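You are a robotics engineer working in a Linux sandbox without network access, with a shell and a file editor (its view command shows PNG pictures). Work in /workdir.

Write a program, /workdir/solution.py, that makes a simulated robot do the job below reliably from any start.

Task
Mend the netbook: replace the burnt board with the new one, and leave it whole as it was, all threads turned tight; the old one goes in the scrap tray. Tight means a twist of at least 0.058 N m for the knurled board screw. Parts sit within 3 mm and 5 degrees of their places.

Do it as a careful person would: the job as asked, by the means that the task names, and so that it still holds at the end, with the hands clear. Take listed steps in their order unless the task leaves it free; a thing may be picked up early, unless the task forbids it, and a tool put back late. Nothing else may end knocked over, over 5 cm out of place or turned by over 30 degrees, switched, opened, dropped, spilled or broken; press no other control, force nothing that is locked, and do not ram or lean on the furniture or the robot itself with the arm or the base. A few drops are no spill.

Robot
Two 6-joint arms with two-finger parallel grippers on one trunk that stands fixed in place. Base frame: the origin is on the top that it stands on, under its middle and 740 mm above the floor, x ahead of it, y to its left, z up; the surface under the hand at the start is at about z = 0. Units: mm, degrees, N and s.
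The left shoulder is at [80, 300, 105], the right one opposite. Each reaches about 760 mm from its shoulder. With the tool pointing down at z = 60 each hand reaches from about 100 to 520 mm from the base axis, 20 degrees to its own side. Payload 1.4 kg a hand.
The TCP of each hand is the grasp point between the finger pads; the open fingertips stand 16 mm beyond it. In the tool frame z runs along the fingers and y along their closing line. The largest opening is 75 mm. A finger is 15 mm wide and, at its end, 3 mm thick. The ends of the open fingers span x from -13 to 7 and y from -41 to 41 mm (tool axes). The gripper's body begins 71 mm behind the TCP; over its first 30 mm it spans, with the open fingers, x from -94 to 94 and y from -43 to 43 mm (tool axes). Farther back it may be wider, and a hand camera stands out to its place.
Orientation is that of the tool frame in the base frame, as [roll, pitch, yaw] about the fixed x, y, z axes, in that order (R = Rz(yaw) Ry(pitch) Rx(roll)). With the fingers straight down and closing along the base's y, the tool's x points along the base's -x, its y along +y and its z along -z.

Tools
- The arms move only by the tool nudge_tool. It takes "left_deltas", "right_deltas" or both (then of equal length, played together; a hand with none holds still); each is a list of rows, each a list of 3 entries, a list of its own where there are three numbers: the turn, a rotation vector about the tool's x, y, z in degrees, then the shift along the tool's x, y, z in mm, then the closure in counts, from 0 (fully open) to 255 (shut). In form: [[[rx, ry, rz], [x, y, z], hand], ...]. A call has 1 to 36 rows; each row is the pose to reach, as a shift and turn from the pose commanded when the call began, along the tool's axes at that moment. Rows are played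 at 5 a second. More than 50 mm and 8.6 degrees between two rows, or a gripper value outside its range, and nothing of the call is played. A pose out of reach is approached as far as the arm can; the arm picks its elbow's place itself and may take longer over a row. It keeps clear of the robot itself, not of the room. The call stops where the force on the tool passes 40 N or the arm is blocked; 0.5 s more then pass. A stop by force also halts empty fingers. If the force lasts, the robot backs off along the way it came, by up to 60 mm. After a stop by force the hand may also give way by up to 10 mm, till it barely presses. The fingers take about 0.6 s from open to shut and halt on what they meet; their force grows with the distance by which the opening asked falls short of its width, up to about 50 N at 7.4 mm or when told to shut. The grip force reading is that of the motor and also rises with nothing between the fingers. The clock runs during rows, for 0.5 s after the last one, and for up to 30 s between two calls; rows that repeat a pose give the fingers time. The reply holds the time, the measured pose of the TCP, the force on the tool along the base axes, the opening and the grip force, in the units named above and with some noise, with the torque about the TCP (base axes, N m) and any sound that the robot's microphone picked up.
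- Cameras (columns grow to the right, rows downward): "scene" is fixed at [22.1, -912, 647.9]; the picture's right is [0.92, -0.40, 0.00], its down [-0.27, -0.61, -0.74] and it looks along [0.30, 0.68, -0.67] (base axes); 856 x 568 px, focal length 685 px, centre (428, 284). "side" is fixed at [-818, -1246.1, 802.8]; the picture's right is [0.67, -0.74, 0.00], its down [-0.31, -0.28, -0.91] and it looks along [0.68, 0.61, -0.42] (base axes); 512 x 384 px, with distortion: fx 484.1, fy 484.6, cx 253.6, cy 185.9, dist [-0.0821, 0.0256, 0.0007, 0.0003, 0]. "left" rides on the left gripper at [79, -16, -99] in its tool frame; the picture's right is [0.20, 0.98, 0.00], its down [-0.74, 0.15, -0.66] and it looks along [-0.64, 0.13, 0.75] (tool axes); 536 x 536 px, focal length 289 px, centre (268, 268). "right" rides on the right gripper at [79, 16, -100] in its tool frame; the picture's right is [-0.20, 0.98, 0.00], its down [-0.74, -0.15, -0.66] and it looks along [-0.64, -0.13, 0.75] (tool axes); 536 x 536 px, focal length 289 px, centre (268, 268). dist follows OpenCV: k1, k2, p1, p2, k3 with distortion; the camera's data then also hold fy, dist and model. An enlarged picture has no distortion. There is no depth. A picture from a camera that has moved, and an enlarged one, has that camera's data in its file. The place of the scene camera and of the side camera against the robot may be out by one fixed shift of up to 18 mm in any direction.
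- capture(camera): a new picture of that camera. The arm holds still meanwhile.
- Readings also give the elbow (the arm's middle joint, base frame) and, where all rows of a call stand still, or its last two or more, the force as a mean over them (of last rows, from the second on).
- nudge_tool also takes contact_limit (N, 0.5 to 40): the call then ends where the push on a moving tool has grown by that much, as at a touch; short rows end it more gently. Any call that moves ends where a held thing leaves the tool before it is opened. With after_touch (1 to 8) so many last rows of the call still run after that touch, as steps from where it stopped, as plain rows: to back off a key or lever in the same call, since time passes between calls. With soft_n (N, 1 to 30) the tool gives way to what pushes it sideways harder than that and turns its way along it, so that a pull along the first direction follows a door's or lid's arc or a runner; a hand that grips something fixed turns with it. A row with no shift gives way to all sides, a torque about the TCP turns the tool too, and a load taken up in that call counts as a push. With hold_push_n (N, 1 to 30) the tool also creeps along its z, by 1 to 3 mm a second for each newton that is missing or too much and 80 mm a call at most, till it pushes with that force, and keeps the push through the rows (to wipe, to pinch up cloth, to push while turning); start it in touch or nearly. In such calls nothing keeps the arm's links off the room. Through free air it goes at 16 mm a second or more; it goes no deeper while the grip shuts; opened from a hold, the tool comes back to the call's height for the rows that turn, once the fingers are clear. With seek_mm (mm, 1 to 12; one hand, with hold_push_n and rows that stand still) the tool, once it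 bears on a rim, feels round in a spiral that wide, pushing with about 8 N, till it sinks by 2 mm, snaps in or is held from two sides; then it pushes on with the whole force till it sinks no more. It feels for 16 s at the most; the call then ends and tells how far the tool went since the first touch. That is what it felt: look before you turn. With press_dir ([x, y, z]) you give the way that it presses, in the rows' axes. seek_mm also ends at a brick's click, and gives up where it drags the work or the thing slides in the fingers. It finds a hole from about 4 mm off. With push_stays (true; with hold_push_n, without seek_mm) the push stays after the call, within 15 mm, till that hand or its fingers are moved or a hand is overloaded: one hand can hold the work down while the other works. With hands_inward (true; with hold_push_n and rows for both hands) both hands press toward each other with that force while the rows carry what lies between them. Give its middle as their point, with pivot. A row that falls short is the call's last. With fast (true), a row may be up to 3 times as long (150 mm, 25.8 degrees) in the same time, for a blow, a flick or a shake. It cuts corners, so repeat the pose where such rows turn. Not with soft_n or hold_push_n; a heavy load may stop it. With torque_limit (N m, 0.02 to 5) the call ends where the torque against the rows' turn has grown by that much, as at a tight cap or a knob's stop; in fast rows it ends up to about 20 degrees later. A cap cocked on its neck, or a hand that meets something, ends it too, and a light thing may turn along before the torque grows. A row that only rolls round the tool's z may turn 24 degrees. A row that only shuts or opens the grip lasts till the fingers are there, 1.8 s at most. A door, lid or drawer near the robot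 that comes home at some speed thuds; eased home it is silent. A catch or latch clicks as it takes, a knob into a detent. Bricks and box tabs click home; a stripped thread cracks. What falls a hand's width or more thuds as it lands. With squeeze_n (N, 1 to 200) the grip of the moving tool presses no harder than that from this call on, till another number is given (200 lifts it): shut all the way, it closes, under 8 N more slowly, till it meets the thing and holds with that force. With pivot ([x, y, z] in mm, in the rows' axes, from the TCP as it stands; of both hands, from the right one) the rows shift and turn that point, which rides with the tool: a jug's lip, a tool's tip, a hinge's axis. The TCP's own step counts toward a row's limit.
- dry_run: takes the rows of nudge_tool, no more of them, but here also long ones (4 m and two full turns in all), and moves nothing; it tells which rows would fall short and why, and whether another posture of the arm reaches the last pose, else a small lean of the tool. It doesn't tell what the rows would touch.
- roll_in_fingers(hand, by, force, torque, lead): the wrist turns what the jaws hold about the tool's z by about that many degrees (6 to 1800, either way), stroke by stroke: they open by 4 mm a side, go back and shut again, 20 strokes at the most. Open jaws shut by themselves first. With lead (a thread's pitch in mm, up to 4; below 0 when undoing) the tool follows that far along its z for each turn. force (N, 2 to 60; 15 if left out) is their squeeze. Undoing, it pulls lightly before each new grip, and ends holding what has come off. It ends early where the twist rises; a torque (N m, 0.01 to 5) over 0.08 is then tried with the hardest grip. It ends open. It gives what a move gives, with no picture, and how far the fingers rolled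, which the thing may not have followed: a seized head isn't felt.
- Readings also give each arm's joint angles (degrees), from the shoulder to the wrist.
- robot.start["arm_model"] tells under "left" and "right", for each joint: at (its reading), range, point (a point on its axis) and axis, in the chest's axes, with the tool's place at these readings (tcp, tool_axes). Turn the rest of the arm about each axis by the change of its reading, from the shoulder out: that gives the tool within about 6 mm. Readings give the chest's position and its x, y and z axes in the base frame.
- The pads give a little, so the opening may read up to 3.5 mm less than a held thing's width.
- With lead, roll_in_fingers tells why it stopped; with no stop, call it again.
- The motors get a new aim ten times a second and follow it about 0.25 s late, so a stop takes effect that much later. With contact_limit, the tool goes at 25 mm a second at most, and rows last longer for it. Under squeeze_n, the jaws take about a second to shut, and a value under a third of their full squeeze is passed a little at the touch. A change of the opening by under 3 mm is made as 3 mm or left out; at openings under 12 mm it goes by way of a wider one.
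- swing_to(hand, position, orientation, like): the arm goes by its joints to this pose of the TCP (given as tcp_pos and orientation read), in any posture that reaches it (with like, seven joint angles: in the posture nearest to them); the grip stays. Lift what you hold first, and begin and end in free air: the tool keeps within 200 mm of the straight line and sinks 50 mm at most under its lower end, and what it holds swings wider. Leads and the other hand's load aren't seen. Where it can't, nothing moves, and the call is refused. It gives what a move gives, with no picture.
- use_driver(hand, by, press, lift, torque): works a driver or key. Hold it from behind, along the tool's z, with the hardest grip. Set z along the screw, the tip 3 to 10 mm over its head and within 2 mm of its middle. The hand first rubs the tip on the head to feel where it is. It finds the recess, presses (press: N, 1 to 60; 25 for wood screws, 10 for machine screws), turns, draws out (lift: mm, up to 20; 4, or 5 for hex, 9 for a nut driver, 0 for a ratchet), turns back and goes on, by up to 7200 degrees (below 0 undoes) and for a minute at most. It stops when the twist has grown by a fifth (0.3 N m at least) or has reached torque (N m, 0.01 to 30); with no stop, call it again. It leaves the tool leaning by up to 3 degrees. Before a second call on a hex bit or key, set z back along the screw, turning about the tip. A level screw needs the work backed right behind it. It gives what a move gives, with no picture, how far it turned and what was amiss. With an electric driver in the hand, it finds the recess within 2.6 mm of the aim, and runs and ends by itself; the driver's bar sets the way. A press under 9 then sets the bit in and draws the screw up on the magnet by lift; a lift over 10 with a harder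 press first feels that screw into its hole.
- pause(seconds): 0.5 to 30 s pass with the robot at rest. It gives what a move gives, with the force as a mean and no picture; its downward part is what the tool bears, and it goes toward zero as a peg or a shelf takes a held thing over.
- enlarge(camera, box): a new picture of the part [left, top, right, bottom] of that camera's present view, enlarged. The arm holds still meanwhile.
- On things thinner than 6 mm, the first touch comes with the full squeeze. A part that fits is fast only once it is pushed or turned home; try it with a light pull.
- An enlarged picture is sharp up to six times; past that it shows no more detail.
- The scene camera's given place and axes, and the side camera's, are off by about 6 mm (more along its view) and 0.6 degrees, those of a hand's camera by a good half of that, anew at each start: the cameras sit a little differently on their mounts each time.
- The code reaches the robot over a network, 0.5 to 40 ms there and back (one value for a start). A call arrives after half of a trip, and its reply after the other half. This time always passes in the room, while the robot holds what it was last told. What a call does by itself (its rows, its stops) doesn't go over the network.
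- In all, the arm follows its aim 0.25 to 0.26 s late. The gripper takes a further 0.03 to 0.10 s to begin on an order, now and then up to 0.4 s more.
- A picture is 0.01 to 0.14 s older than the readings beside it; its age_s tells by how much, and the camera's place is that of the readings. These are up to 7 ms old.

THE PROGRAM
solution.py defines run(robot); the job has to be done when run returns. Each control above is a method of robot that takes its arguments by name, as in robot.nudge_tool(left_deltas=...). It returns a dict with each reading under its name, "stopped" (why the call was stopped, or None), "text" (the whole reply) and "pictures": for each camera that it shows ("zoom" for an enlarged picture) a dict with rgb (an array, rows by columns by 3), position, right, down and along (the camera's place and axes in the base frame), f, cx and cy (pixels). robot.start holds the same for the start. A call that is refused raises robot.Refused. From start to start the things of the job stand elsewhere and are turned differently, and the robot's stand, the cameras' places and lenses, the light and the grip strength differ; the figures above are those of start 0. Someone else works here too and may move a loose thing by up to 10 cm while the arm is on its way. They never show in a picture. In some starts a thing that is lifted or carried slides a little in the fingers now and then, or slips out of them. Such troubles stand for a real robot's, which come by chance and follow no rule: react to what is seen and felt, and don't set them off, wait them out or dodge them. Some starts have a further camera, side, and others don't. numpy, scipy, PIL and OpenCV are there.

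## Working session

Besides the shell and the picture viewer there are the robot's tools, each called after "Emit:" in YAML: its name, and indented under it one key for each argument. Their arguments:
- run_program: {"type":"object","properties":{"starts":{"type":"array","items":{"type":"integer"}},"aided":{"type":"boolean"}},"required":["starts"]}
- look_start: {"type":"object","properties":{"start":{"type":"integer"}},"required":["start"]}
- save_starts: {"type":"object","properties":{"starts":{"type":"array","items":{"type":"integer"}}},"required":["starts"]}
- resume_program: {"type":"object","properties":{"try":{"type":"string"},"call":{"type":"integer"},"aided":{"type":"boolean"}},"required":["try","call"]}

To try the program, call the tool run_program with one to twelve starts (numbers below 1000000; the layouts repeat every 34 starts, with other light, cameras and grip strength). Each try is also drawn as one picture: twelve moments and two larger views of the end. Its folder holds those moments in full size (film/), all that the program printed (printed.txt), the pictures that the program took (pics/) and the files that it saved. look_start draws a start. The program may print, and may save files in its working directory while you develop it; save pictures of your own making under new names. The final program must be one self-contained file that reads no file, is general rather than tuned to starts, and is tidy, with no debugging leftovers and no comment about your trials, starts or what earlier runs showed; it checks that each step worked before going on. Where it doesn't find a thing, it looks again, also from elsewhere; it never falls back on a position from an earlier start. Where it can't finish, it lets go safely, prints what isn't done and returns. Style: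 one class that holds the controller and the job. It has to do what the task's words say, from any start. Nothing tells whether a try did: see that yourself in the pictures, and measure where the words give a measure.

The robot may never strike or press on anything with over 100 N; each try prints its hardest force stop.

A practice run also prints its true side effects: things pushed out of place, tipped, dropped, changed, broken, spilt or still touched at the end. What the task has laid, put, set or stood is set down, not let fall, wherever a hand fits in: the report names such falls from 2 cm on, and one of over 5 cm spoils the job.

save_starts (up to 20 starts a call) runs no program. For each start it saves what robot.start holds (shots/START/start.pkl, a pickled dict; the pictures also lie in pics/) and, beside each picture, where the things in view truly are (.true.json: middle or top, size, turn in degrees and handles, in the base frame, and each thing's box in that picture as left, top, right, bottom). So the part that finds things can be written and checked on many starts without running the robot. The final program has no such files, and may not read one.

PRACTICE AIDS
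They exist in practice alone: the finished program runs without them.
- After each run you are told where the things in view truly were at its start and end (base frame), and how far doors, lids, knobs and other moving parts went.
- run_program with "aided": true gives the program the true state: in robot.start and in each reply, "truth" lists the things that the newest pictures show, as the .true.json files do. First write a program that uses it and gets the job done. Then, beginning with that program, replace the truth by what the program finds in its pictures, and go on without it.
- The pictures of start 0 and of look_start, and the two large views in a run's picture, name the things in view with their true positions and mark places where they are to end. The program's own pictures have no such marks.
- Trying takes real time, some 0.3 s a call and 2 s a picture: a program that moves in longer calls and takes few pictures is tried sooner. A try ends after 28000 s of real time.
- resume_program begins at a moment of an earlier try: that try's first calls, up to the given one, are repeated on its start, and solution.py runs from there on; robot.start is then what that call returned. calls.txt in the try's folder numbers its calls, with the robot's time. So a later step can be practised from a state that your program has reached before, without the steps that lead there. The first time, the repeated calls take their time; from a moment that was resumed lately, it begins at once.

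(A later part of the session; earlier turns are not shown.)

View /tmp/a.png

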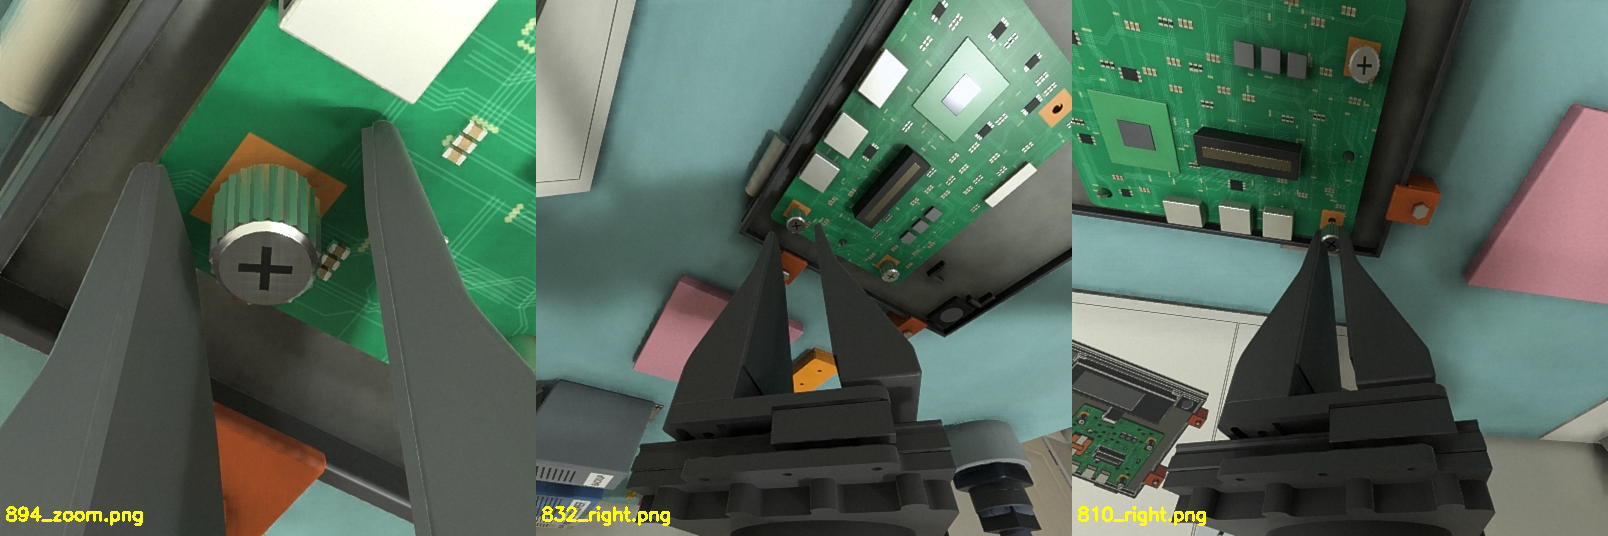

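Emit:
run_program:
  starts: [338,339,340,341,342,343,344,345,346,347,348,349]

```text
start 338: the program ran to its end; ended at 1147 s after 1045 calls; force stops 0; side effects: none; picture: runs/040_start338/film.png
truly, at the start (base frame, mm): new board middle [437.0, 10.0, 16.0], turned 110.0 degrees; knurled board screw middle [403.0, -217.0, 19.0], turned -90.0 degrees; knurled board screw middle [336.0, -217.0, 19.0], turned -90.0 degrees; knurled board screw middle [336.0, -322.0, 19.0], turned -90.0 degrees; netbook cooler middle [382.0, -353.0, 20.0], turned -90.0 degrees; netbook battery middle [289.0, -307.0, 18.0], turned -90.0 degrees; burnt board middle [366.0, -269.0, 21.0], turned -90.0 degrees; scrap top [400.0, -574.0, 4.0], turned -91.0 degrees; netbook leaflet middle [590.0, -309.0, 133.0], turned -90.0 degrees; wiring chart middle [603.0, 325.0, 133.0], turned -90.0 degrees; yellow network plug middle [327.0, 117.0, 7.0], turned 180.0 degrees; black power plug middle [222.0, 168.0, 6.0], turned 180.0 degrees; green data plug middle [257.0, 113.0, 5.0], turned 180.0 degrees; foam pad middle [406.0, -58.0, 5.0], turned -83.0 degrees; blue data plug middle [187.0, 123.0, 5.0], turned 180.0 degrees; scrap tray middle [400.0, -574.0, 13.0], turned -91.0 degrees
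truly, at the end (base frame, mm): new board middle [366.0, -270.0, 21.0], turned -90.0 degrees; knurled board screw middle [403.0, -218.0, 19.0], turned -176.0 degrees; knurled board screw middle [336.0, -218.0, 19.0], turned -175.0 degrees; knurled board screw middle [336.0, -321.0, 19.0], turned -177.0 degrees; netbook cooler middle [382.0, -353.0, 20.0], turned -90.0 degrees; netbook battery middle [288.0, -308.0, 18.0], turned -90.0 degrees; burnt board middle [402.0, -578.0, 10.0], turned -92.0 degrees; scrap top [400.0, -574.0, 4.0], turned -91.0 degrees; wiring chart middle [603.0, 325.0, 133.0], turned -90.0 degrees; red power plug middle [292.0, 173.0, 6.0], turned 180.0 degrees; yellow network plug middle [327.0, 117.0, 7.0], turned 180.0 degrees; black power plug middle [222.0, 168.0, 6.0], turned 180.0 degrees; green data plug middle [257.0, 113.0, 5.0], turned 180.0 degrees; netbook leaflet middle [590.0, -309.0, 133.0], turned -90.0 degrees; foam pad middle [406.0, -58.0, 5.0], turned -83.0 degrees; blue data plug middle [187.0, 123.0, 5.0], turned 180.0 degrees
Trouble in scrapping the burnt board: the burnt board slipped out of the fingers.
The netbook is mended.

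start 339: the program ran to its end; ended at 1165 s after 1060 calls; force stops 0; side effects: none; picture: runs/040_start339/film.png
truly, at the start (base frame, mm): new board middle [466.0, 37.0, 13.0], turned 84.0 degrees; knurled board screw middle [403.0, -167.0, 19.0], turned -90.0 degrees; knurled board screw middle [336.0, -167.0, 19.0], turned -90.0 degrees; knurled board screw middle [336.0, -272.0, 19.0], turned -90.0 degrees; netbook cooler middle [382.0, -303.0, 20.0], turned -90.0 degrees; netbook battery middle [289.0, -257.0, 18.0], turned -90.0 degrees; burnt board middle [366.0, -219.0, 21.0], turned -90.0 degrees; scrap top [353.0, -546.0, 4.0], turned -86.0 degrees; netbook leaflet middle [581.0, -272.0, 133.0], turned -90.0 degrees; yellow network plug middle [327.0, 167.0, 7.0], turned 180.0 degrees; wiring chart middle [603.0, 375.0, 133.0], turned -90.0 degrees; scrap tray middle [353.0, -546.0, 13.0], turned -86.0 degrees; foam pad middle [390.0, -25.0, 5.0], turned -85.0 degrees
truly, at the end (base frame, mm): new board middle [366.0, -219.0, 21.0], turned -90.0 degrees; knurled board screw middle [403.0, -168.0, 19.0], turned 176.0 degrees; knurled board screw middle [336.0, -168.0, 19.0], turned 177.0 degrees; knurled board screw middle [336.0, -272.0, 19.0], turned -174.0 degrees; netbook cooler middle [382.0, -303.0, 20.0], turned -90.0 degrees; netbook battery middle [288.0, -257.0, 18.0], turned -90.0 degrees; burnt board middle [353.0, -545.0, 10.0], turned -87.0 degrees; scrap top [353.0, -546.0, 4.0], turned -86.0 degrees; yellow network plug middle [327.0, 167.0, 7.0], turned 180.0 degrees; wiring chart middle [603.0, 375.0, 133.0], turned -90.0 degrees; netbook leaflet middle [581.0, -272.0, 133.0], turned -90.0 degrees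; foam pad middle [390.0, -25.0, 5.0], turned -85.0 degrees; scrap tray middle [353.0, -546.0, 13.0], turned -86.0 degrees
Trouble in fitting the new board: the new board slipped out of the fingers.
The netbook is mended.

start 340: the program ran to its end; ended at 1125 s after 1033 calls; force stops 0; side effects: none; picture: runs/040_start340/film.png
truly, at the start (base frame, mm): new board middle [408.0, 28.0, 16.0], turned -103.0 degrees; knurled board screw middle [403.0, -167.0, 19.0], turned -90.0 degrees; knurled board screw middle [336.0, -167.0, 19.0], turned -90.0 degrees; knurled board screw middle [336.0, -272.0, 19.0], turned -90.0 degrees; netbook cooler middle [382.0, -303.0, 20.0], turned -90.0 degrees; netbook battery middle [289.0, -257.0, 18.0], turned -90.0 degrees; burnt board middle [366.0, -219.0, 21.0], turned -90.0 degrees; scrap top [354.0, -526.0, 4.0], turned -112.0 degrees; red power plug middle [292.0, 223.0, 6.0], turned 180.0 degrees; netbook leaflet middle [595.0, -293.0, 133.0], turned -94.0 degrees; yellow network plug middle [327.0, 167.0, 7.0], turned 180.0 degrees; wiring chart middle [603.0, 375.0, 133.0], turned -90.0 degrees; scrap tray middle [354.0, -526.0, 13.0], turned -112.0 degrees; foam pad middle [395.0, -2.0, 5.0], turned -79.0 degrees
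truly, at the end (base frame, mm): new board middle [365.0, -220.0, 21.0], turned -90.0 degrees; knurled board screw middle [403.0, -168.0, 19.0], turned -172.0 degrees; knurled board screw middle [336.0, -167.0, 19.0], turned -174.0 degrees; knurled board screw middle [336.0, -271.0, 19.0], turned -166.0 degrees; netbook cooler middle [382.0, -303.0, 20.0], turned -90.0 degrees; netbook battery middle [288.0, -258.0, 18.0], turned -90.0 degrees; burnt board middle [354.0, -529.0, 10.0], turned 68.0 degrees; scrap top [354.0, -526.0, 4.0], turned -112.0 degrees; red power plug middle [292.0, 223.0, 6.0], turned 180.0 degrees; yellow network plug middle [327.0, 167.0, 7.0], turned 180.0 degrees; wiring chart middle [603.0, 375.0, 133.0], turned -90.0 degrees; green data plug middle [257.0, 163.0, 5.0], turned 180.0 degrees; netbook leaflet middle [595.0, -293.0, 133.0], turned -94.0 degrees; scrap tray middle [354.0, -526.0, 13.0], turned -112.0 degrees; foam pad middle [395.0, -2.0, 5.0], turned -79.0 degrees
The netbook is mended.

start 341: the program ran to its end; ended at 1186 s after 1053 calls; force stops 0; side effects: none; picture: runs/040_start341/film.png
truly, at the start (base frame, mm): new board middle [288.0, 55.0, 17.0], turned 157.0 degrees; knurled board screw middle [353.0, -167.0, 19.0], turned -90.0 degrees; knurled board screw middle [286.0, -167.0, 19.0], turned -90.0 degrees; knurled board screw middle [286.0, -272.0, 19.0], turned -90.0 degrees; netbook cooler middle [332.0, -303.0, 20.0], turned -90.0 degrees; netbook battery middle [239.0, -257.0, 18.0], turned -90.0 degrees; burnt board middle [316.0, -219.0, 21.0], turned -90.0 degrees; scrap top [238.0, -520.0, 4.0], turned -76.0 degrees; netbook leaflet middle [532.0, -240.0, 133.0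], turned -89.0 degrees; wiring chart middle [553.0, 375.0, 133.0], turned -90.0 degrees; red power plug middle [242.0, 223.0, 6.0], turned 180.0 degrees; yellow network plug middle [277.0, 167.0, 7.0], turned 180.0 degrees; green data plug middle [207.0, 163.0, 5.0], turned 180.0 degrees; black power plug middle [172.0, 218.0, 6.0], turned 180.0 degrees; scrap tray middle [238.0, -520.0, 13.0], turned -76.0 degrees; foam pad middle [338.0, -21.0, 5.0], turned -116.0 degrees
truly, at the end (base frame, mm): new board middle [316.0, -220.0, 21.0], turned -90.0 degrees; knurled board screw middle [353.0, -168.0, 19.0], turned -170.0 degrees; knurled board screw middle [286.0, -168.0, 19.0], turned -171.0 degrees; knurled board screw middle [286.0, -272.0, 19.0], turned -171.0 degrees; netbook cooler middle [332.0, -303.0, 20.0], turned -90.0 degrees; netbook battery middle [238.0, -258.0, 18.0], turned -90.0 degrees; burnt board middle [240.0, -520.0, 10.0], turned -76.0 degrees; scrap top [238.0, -520.0, 4.0], turned -76.0 degrees; wiring chart middle [553.0, 375.0, 133.0], turned -90.0 degrees; red power plug middle [242.0, 223.0, 6.0], turned 180.0 degrees; yellow network plug middle [277.0, 167.0, 7.0], turned 180.0 degrees; netbook leaflet middle [532.0, -240.0, 133.0], turned -89.0 degrees; green data plug middle [207.0, 163.0, 5.0], turned 180.0 degrees; black power plug middle [172.0, 218.0, 6.0], turned 180.0 degrees; foam pad middle [338.0, -21.0, 5.0], turned -116.0 degrees; scrap tray middle [238.0, -520.0, 13.0], turned -76.0 degrees
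The netbook is mended.

start 342: the program ran to its end; ended at 1127 s after 1074 calls; force stops 0; side effects: none; picture: runs/040_start342/film.png
truly, at the start (base frame, mm): new board middle [446.0, -6.0, 16.0], turned 157.0 degrees; knurled board screw middle [353.0, -217.0, 19.0], turned -90.0 degrees; knurled board screw middle [286.0, -217.0, 19.0], turned -90.0 degrees; knurled board screw middle [286.0, -322.0, 19.0], turned -90.0 degrees; netbook cooler middle [332.0, -353.0, 20.0], turned -90.0 degrees; netbook battery middle [239.0, -307.0, 18.0], turned -90.0 degrees; burnt board middle [316.0, -269.0, 21.0], turned -90.0 degrees; scrap top [351.0, -561.0, 4.0], turned -88.0 degrees; wiring chart middle [553.0, 325.0, 133.0], turned -90.0 degrees; netbook leaflet middle [540.0, -382.0, 133.0], turned -91.0 degrees; red power plug middle [242.0, 173.0, 6.0], turned 180.0 degrees; yellow network plug middle [277.0, 117.0, 7.0], turned 180.0 degrees; foam pad middle [444.0, -59.0, 5.0], turned -94.0 degrees; black power plug middle [172.0, 168.0, 6.0], turned 180.0 degrees; scrap tray middle [351.0, -561.0, 13.0], turned -88.0 degrees; green data plug middle [207.0, 113.0, 5.0], turned 180.0 degrees
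truly, at the end (base frame, mm): new board middle [316.0, -269.0, 21.0], turned -90.0 degrees; knurled board screw middle [353.0, -218.0, 19.0], turned -175.0 degrees; knurled board screw middle [286.0, -217.0, 19.0], turned -168.0 degrees; knurled board screw middle [286.0, -322.0, 19.0], turned -164.0 degrees; netbook cooler middle [332.0, -353.0, 20.0], turned -90.0 degrees; netbook battery middle [239.0, -308.0, 18.0], turned -90.0 degrees; burnt board middle [351.0, -561.0, 10.0], turned -89.0 degrees; scrap top [351.0, -561.0, 4.0], turned -88.0 degrees; wiring chart middle [553.0, 325.0, 133.0], turned -90.0 degrees; red power plug middle [242.0, 173.0, 6.0], turned 180.0 degrees; yellow network plug middle [277.0, 117.0, 7.0], turned 180.0 degrees; netbook leaflet middle [540.0, -382.0, 133.0], turned -91.0 degrees; scrap tray middle [351.0, -561.0, 13.0], turned -88.0 degrees; black power plug middle [172.0, 168.0, 6.0], turned 180.0 degrees; green data plug middle [207.0, 113.0, 5.0], turned 180.0 degrees; foam pad middle [444.0, -59.0, 5.0], turned -94.0 degrees
The netbook is mended.

start 343: the program ran to its end; ended at 1229 s after 1153 calls; force stops 0; side effects: none; picture: runs/040_start343/film.png
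truly, at the start (base frame, mm): new board middle [297.0, -138.0, 18.0], turned -20.0 degrees; knurled board screw middle [403.0, -267.0, 19.0], turned -90.0 degrees; knurled board screw middle [336.0, -267.0, 19.0], turned -90.0 degrees; knurled board screw middle [336.0, -372.0, 19.0], turned -90.0 degrees; netbook cooler middle [382.0, -403.0, 20.0], turned -90.0 degrees; netbook battery middle [289.0, -357.0, 18.0], turned -90.0 degrees; burnt board middle [366.0, -319.0, 21.0], turned -90.0 degrees; scrap top [374.0, -620.0, 4.0], turned -90.0 degrees; wiring chart middle [603.0, 275.0, 133.0], turned -90.0 degrees; netbook leaflet middle [593.0, -393.0, 133.0], turned -92.0 degrees; foam pad middle [387.0, -105.0, 5.0], turned -90.0 degrees; red power plug middle [292.0, 123.0, 6.0], turned 180.0 degrees; yellow network plug middle [327.0, 67.0, 7.0], turned 180.0 degrees; green data plug middle [257.0, 63.0, 5.0], turned 180.0 degrees; scrap tray middle [374.0, -620.0, 13.0], turned -90.0 degrees
truly, at the end (base frame, mm): new board middle [366.0, -319.0, 21.0], turned -90.0 degrees; knurled board screw middle [403.0, -268.0, 19.0], turned -166.0 degrees; knurled board screw middle [336.0, -267.0, 19.0], turned 178.0 degrees; knurled board screw middle [336.0, -372.0, 19.0], turned -162.0 degrees; netbook cooler middle [382.0, -403.0, 20.0], turned -90.0 degrees; netbook battery middle [289.0, -358.0, 18.0], turned -90.0 degrees; burnt board middle [377.0, -623.0, 10.0], turned -90.0 degrees; scrap top [374.0, -620.0, 4.0], turned -90.0 degrees; wiring chart middle [603.0, 275.0, 133.0], turned -90.0 degrees; red power plug middle [292.0, 123.0, 6.0], turned 180.0 degrees; yellow network plug middle [327.0, 67.0, 7.0], turned 180.0 degrees; foam pad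 middle [387.0, -105.0, 5.0], turned -90.0 degrees; netbook leaflet middle [593.0, -393.0, 133.0], turned -92.0 degrees; green data plug middle [257.0, 63.0, 5.0], turned 180.0 degrees; scrap tray middle [374.0, -620.0, 13.0], turned -90.0 degrees
The netbook is mended.

start 344: the program ran to its end; ended at 1145 s after 1050 calls; force stops 0; side effects: none; picture: runs/040_start344/film.png
truly, at the start (base frame, mm): new board middle [433.0, 35.0, 16.0], turned -104.0 degrees; knurled board screw middle [403.0, -167.0, 19.0], turned -90.0 degrees; knurled board screw middle [336.0, -167.0, 19.0], turned -90.0 degrees; knurled board screw middle [336.0, -272.0, 19.0], turned -90.0 degrees; netbook cooler middle [382.0, -303.0, 20.0], turned -90.0 degrees; netbook battery middle [289.0, -257.0, 18.0], turned -90.0 degrees; burnt board middle [366.0, -219.0, 21.0], turned -90.0 degrees; scrap top [321.0, -513.0, 4.0], turned -95.0 degrees; yellow network plug middle [327.0, 167.0, 7.0], turned 180.0 degrees; netbook leaflet middle [598.0, -269.0, 133.0], turned -88.0 degrees; wiring chart middle [603.0, 375.0, 133.0], turned -90.0 degrees; green data plug middle [257.0, 163.0, 5.0], turned 180.0 degrees; scrap tray middle [321.0, -513.0, 13.0], turned -95.0 degrees; foam pad middle [408.0, -25.0, 5.0], turned -78.0 degrees
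truly, at the end (base frame, mm): new board middle [366.0, -220.0, 21.0], turned -90.0 degrees; knurled board screw middle [403.0, -168.0, 19.0], turned -167.0 degrees; knurled board screw middle [336.0, -167.0, 19.0], turned -180.0 degrees; knurled board screw middle [336.0, -271.0, 19.0], turned -170.0 degrees; netbook cooler middle [382.0, -303.0, 20.0], turned -90.0 degrees; netbook battery middle [288.0, -258.0, 18.0], turned -90.0 degrees; burnt board middle [321.0, -512.0, 10.0], turned -95.0 degrees; scrap top [321.0, -513.0, 4.0], turned -95.0 degrees; yellow network plug middle [327.0, 167.0, 7.0], turned 180.0 degrees; wiring chart middle [603.0, 375.0, 133.0], turned -90.0 degrees; green data plug middle [257.0, 163.0, 5.0], turned 180.0 degrees; netbook leaflet middle [598.0, -269.0, 133.0], turned -88.0 degrees; scrap tray middle [321.0, -513.0, 13.0], turned -95.0 degrees; foam pad middle [408.0, -25.0, 5.0], turned -78.0 degrees
The netbook is mended.

start 345: the program ran to its end; ended at 1151 s after 1008 calls; force stops 0; side effects: none; picture: runs/040_start345/film.png
truly, at the start (base frame, mm): new board middle [353.0, -129.0, 18.0], turned -141.0 degrees; knurled board screw middle [403.0, -267.0, 19.0], turned -90.0 degrees; knurled board screw middle [336.0, -267.0, 19.0], turned -90.0 degrees; knurled board screw middle [336.0, -372.0, 19.0], turned -90.0 degrees; netbook cooler middle [382.0, -403.0, 20.0], turned -90.0 degrees; netbook battery middle [289.0, -357.0, 18.0], turned -90.0 degrees; burnt board middle [366.0, -319.0, 21.0], turned -90.0 degrees; scrap top [338.0, -627.0, 4.0], turned -96.0 degrees; wiring chart middle [603.0, 275.0, 133.0], turned -90.0 degrees; netbook leaflet middle [603.0, -320.0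, 133.0], turned -90.0 degrees; red power plug middle [292.0, 123.0, 6.0], turned 180.0 degrees; foam pad middle [376.0, -83.0, 5.0], turned -90.0 degrees; yellow network plug middle [327.0, 67.0, 7.0], turned 180.0 degrees; black power plug middle [222.0, 118.0, 6.0], turned 180.0 degrees; green data plug middle [257.0, 63.0, 5.0], turned 180.0 degrees; blue data plug middle [187.0, 73.0, 5.0], turned 180.0 degrees
truly, at the end (base frame, mm): new board middle [366.0, -320.0, 21.0], turned -90.0 degrees; knurled board screw middle [403.0, -267.0, 19.0], turned -176.0 degrees; knurled board screw middle [336.0, -268.0, 19.0], turned -176.0 degrees; knurled board screw middle [336.0, -371.0, 19.0], turned -173.0 degrees; netbook cooler middle [382.0, -403.0, 20.0], turned -90.0 degrees; netbook battery middle [288.0, -358.0, 18.0], turned -90.0 degrees; burnt board middle [339.0, -628.0, 10.0], turned -96.0 degrees; scrap top [338.0, -627.0, 4.0], turned -96.0 degrees; wiring chart middle [603.0, 275.0, 133.0], turned -90.0 degrees; red power plug middle [292.0, 123.0, 6.0], turned 180.0 degrees; yellow network plug middle [327.0, 67.0, 7.0], turned 180.0 degrees; black power plug middle [222.0, 118.0, 6.0], turned 180.0 degrees; green data plug middle [257.0, 63.0, 5.0], turned 180.0 degrees; scrap tray middle [338.0, -627.0, 13.0], turned -96.0 degrees; netbook leaflet middle [603.0, -320.0, 133.0], turned -90.0 degrees; foam pad middle [376.0, -83.0, 5.0], turned -90.0 degrees
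The netbook is mended.

start 346: the program ran to its end; ended at 1166 s after 1042 calls; force stops 0; side effects: none; picture: runs/040_start346/film.png
truly, at the start (base frame, mm): new board middle [366.0, 60.0, 17.0], turned -134.0 degrees; knurled board screw middle [403.0, -167.0, 19.0], turned -90.0 degrees; knurled board screw middle [336.0, -167.0, 19.0], turned -90.0 degrees; knurled board screw middle [336.0, -272.0, 19.0], turned -90.0 degrees; netbook cooler middle [382.0, -303.0, 20.0], turned -90.0 degrees; netbook battery middle [289.0, -257.0, 18.0], turned -90.0 degrees; burnt board middle [366.0, -219.0, 21.0], turned -90.0 degrees; scrap top [433.0, -538.0, 4.0], turned -96.0 degrees; red power plug middle [292.0, 223.0, 6.0], turned 180.0 degrees; yellow network plug middle [327.0, 167.0, 7.0], turned 180.0 degrees; wiring chart middle [603.0, 375.0, 133.0], turned -90.0 degrees; netbook leaflet middle [586.0, -175.0, 133.0], turned -90.0 degrees; green data plug middle [257.0, 163.0, 5.0], turned 180.0 degrees; scrap tray middle [433.0, -538.0, 13.0], turned -96.0 degrees; blue data plug middle [187.0, 173.0, 5.0], turned 180.0 degrees; foam pad middle [387.0, -5.0, 5.0], turned -90.0 degrees
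truly, at the end (base frame, mm): new board middle [366.0, -220.0, 21.0], turned -90.0 degrees; knurled board screw middle [403.0, -168.0, 19.0], turned 177.0 degrees; knurled board screw middle [336.0, -168.0, 19.0], turned -171.0 degrees; knurled board screw middle [336.0, -271.0, 19.0], turned -177.0 degrees; netbook cooler middle [382.0, -303.0, 20.0], turned -90.0 degrees; netbook battery middle [288.0, -257.0, 18.0], turned -90.0 degrees; burnt board middle [433.0, -538.0, 10.0], turned 83.0 degrees; scrap top [433.0, -538.0, 4.0], turned -96.0 degrees; red power plug middle [292.0, 223.0, 6.0], turned 180.0 degrees; yellow network plug middle [327.0, 167.0, 7.0], turned 180.0 degrees; wiring chart middle [603.0, 375.0, 133.0], turned -90.0 degrees; black power plug middle [222.0, 218.0, 6.0], turned 180.0 degrees; green data plug middle [257.0, 163.0, 5.0], turned 180.0 degrees; blue data plug middle [187.0, 173.0, 5.0], turned 180.0 degrees; netbook leaflet middle [586.0, -175.0, 133.0], turned -90.0 degrees; foam pad middle [387.0, -6.0, 5.0], turned -90.0 degrees
The netbook is mended.

start 347: the program ran to its end; ended at 1143 s after 1025 calls; force stops 0; side effects: none; picture: runs/040_start347/film.png
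truly, at the start (base frame, mm): new board middle [490.0, 20.0, 12.0], turned 75.0 degrees; knurled board screw middle [403.0, -167.0, 19.0], turned -90.0 degrees; knurled board screw middle [336.0, -167.0, 19.0], turned -90.0 degrees; knurled board screw middle [336.0, -272.0, 19.0], turned -90.0 degrees; netbook cooler middle [382.0, -303.0, 20.0], turned -90.0 degrees; netbook battery middle [289.0, -257.0, 18.0], turned -90.0 degrees; burnt board middle [366.0, -219.0, 21.0], turned -90.0 degrees; scrap top [295.0, -523.0, 4.0], turned -89.0 degrees; red power plug middle [292.0, 223.0, 6.0], turned 180.0 degrees; netbook leaflet middle [590.0, -281.0, 133.0], turned -90.0 degrees; yellow network plug middle [327.0, 167.0, 7.0], turned 180.0 degrees; wiring chart middle [603.0, 375.0, 133.0], turned -90.0 degrees; black power plug middle [222.0, 218.0, 6.0], turned 180.0 degrees; green data plug middle [257.0, 163.0, 5.0], turned 180.0 degrees; blue data plug middle [187.0, 173.0, 5.0], turned 180.0 degrees; scrap tray middle [295.0, -523.0, 13.0], turned -89.0 degrees
truly, at the end (base frame, mm): new board middle [366.0, -220.0, 21.0], turned -90.0 degrees; knurled board screw middle [403.0, -167.0, 19.0], turned -174.0 degrees; knurled board screw middle [336.0, -167.0, 19.0], turned -180.0 degrees; knurled board screw middle [336.0, -271.0, 19.0], turned 174.0 degrees; netbook cooler middle [382.0, -303.0, 20.0], turned -90.0 degrees; netbook battery middle [288.0, -258.0, 18.0], turned -90.0 degrees; burnt board middle [295.0, -524.0, 10.0], turned -89.0 degrees; scrap top [295.0, -523.0, 4.0], turned -89.0 degrees; red power plug middle [292.0, 223.0, 6.0], turned 180.0 degrees; yellow network plug middle [327.0, 167.0, 7.0], turned 180.0 degrees; wiring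 chart middle [603.0, 375.0, 133.0], turned -90.0 degrees; black power plug middle [222.0, 218.0, 6.0], turned 180.0 degrees; green data plug middle [257.0, 163.0, 5.0], turned 180.0 degrees; blue data plug middle [187.0, 173.0, 5.0], turned 180.0 degrees; scrap tray middle [295.0, -523.0, 13.0], turned -89.0 degrees; netbook leaflet middle [590.0, -281.0, 133.0], turned -90.0 degrees
The netbook is mended.

start 348: the program ran to its end; ended at 1184 s after 1055 calls; force stops 0; side effects: none; picture: runs/040_start348/film.png
truly, at the start (base frame, mm): new board middle [204.0, -110.0, 18.0], turned 131.0 degrees; knurled board screw middle [303.0, -267.0, 19.0], turned -90.0 degrees; knurled board screw middle [236.0, -267.0, 19.0], turned -90.0 degrees; knurled board screw middle [236.0, -372.0, 19.0], turned -90.0 degrees; netbook cooler middle [282.0, -403.0, 20.0], turned -90.0 degrees; netbook battery middle [189.0, -357.0, 18.0], turned -90.0 degrees; burnt board middle [266.0, -319.0, 21.0], turned -90.0 degrees; scrap top [237.0, -627.0, 4.0], turned -96.0 degrees; wiring chart middle [503.0, 275.0, 133.0], turned -90.0 degrees; scrap tray middle [237.0, -627.0, 13.0], turned -96.0 degrees; red power plug middle [192.0, 123.0, 6.0], turned 180.0 degrees; yellow network plug middle [227.0, 67.0, 7.0], turned 180.0 degrees; netbook leaflet middle [494.0, -429.0, 133.0], turned -88.0 degrees; black power plug middle [122.0, 118.0, 6.0], turned 180.0 degrees; green data plug middle [157.0, 63.0, 5.0], turned 180.0 degrees; blue data plug middle [87.0, 73.0, 5.0], turned 180.0 degrees
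truly, at the end (base frame, mm): new board middle [267.0, -319.0, 21.0], turned -90.0 degrees; knurled board screw middle [303.0, -267.0, 19.0], turned -172.0 degrees; knurled board screw middle [236.0, -268.0, 19.0], turned -171.0 degrees; knurled board screw middle [236.0, -371.0, 19.0], turned -171.0 degrees; netbook cooler middle [282.0, -403.0, 20.0], turned -90.0 degrees; netbook battery middle [188.0, -357.0, 18.0], turned -90.0 degrees; burnt board middle [237.0, -626.0, 10.0], turned -96.0 degrees; scrap top [237.0, -627.0, 4.0], turned -96.0 degrees; wiring chart middle [503.0, 275.0, 133.0], turned -90.0 degrees; netbook leaflet middle [494.0, -429.0, 133.0], turned -88.0 degrees; scrap tray middle [237.0, -627.0, 13.0], turned -96.0 degrees; red power plug middle [192.0, 123.0, 6.0], turned 180.0 degrees; foam pad middle [306.0, -101.0, 5.0], turned -85.0 degrees; yellow network plug middle [227.0, 67.0, 7.0], turned 180.0 degrees; black power plug middle [122.0, 118.0, 6.0], turned 180.0 degrees; green data plug middle [157.0, 63.0, 5.0], turned 180.0 degrees
The netbook is mended.

start 349: the program ran to its end; ended at 1224 s after 1098 calls; force stops 0; side effects: none; picture: runs/040_start349/film.png
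truly, at the start (base frame, mm): new board middle [471.0, -37.0, 16.0], turned 12.0 degrees; knurled board screw middle [403.0, -217.0, 19.0], turned -90.0 degrees; knurled board screw middle [336.0, -217.0, 19.0], turned -90.0 degrees; knurled board screw middle [336.0, -322.0, 19.0], turned -90.0 degrees; netbook cooler middle [382.0, -353.0, 20.0], turned -90.0 degrees; netbook battery middle [289.0, -307.0, 18.0], turned -90.0 degrees; burnt board middle [366.0, -269.0, 21.0], turned -90.0 degrees; scrap top [312.0, -563.0, 4.0], turned -98.0 degrees; wiring chart middle [603.0, 325.0, 133.0], turned -90.0 degrees; netbook leaflet middle [582.0, -388.0, 133.0], turned -89.0 degrees; red power plug middle [292.0, 173.0, 6.0], turned 180.0 degrees; yellow network plug middle [327.0, 117.0, 7.0], turned 180.0 degrees; black power plug middle [222.0, 168.0, 6.0], turned 180.0 degrees; foam pad middle [419.0, -75.0, 5.0], turned -108.0 degrees; green data plug middle [257.0, 113.0, 5.0], turned 180.0 degrees; blue data plug middle [187.0, 123.0, 5.0], turned 180.0 degrees
truly, at the end (base frame, mm): new board middle [366.0, -269.0, 21.0], turned -90.0 degrees; knurled board screw middle [403.0, -217.0, 19.0], turned -170.0 degrees; knurled board screw middle [336.0, -218.0, 19.0], turned -174.0 degrees; knurled board screw middle [336.0, -322.0, 19.0], turned -172.0 degrees; netbook cooler middle [382.0, -353.0, 20.0], turned -90.0 degrees; netbook battery middle [289.0, -308.0, 18.0], turned -90.0 degrees; burnt board middle [313.0, -562.0, 10.0], turned -98.0 degrees; scrap top [312.0, -563.0, 4.0], turned -98.0 degrees; wiring chart middle [603.0, 325.0, 133.0], turned -90.0 degrees; black power plug middle [222.0, 168.0, 6.0], turned 180.0 degrees; scrap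 tray middle [312.0, -563.0, 13.0], turned -98.0 degrees; netbook leaflet middle [582.0, -388.0, 133.0], turned -89.0 degrees; foam pad middle [419.0, -75.0, 5.0], turned -108.0 degrees; blue data plug middle [187.0, 123.0, 5.0], turned 180.0 degrees
Trouble in fitting the new board: the new board is not where it was last seen.
Trouble in fitting the new board: the new board is not where it was last seen.
The netbook is mended.
```

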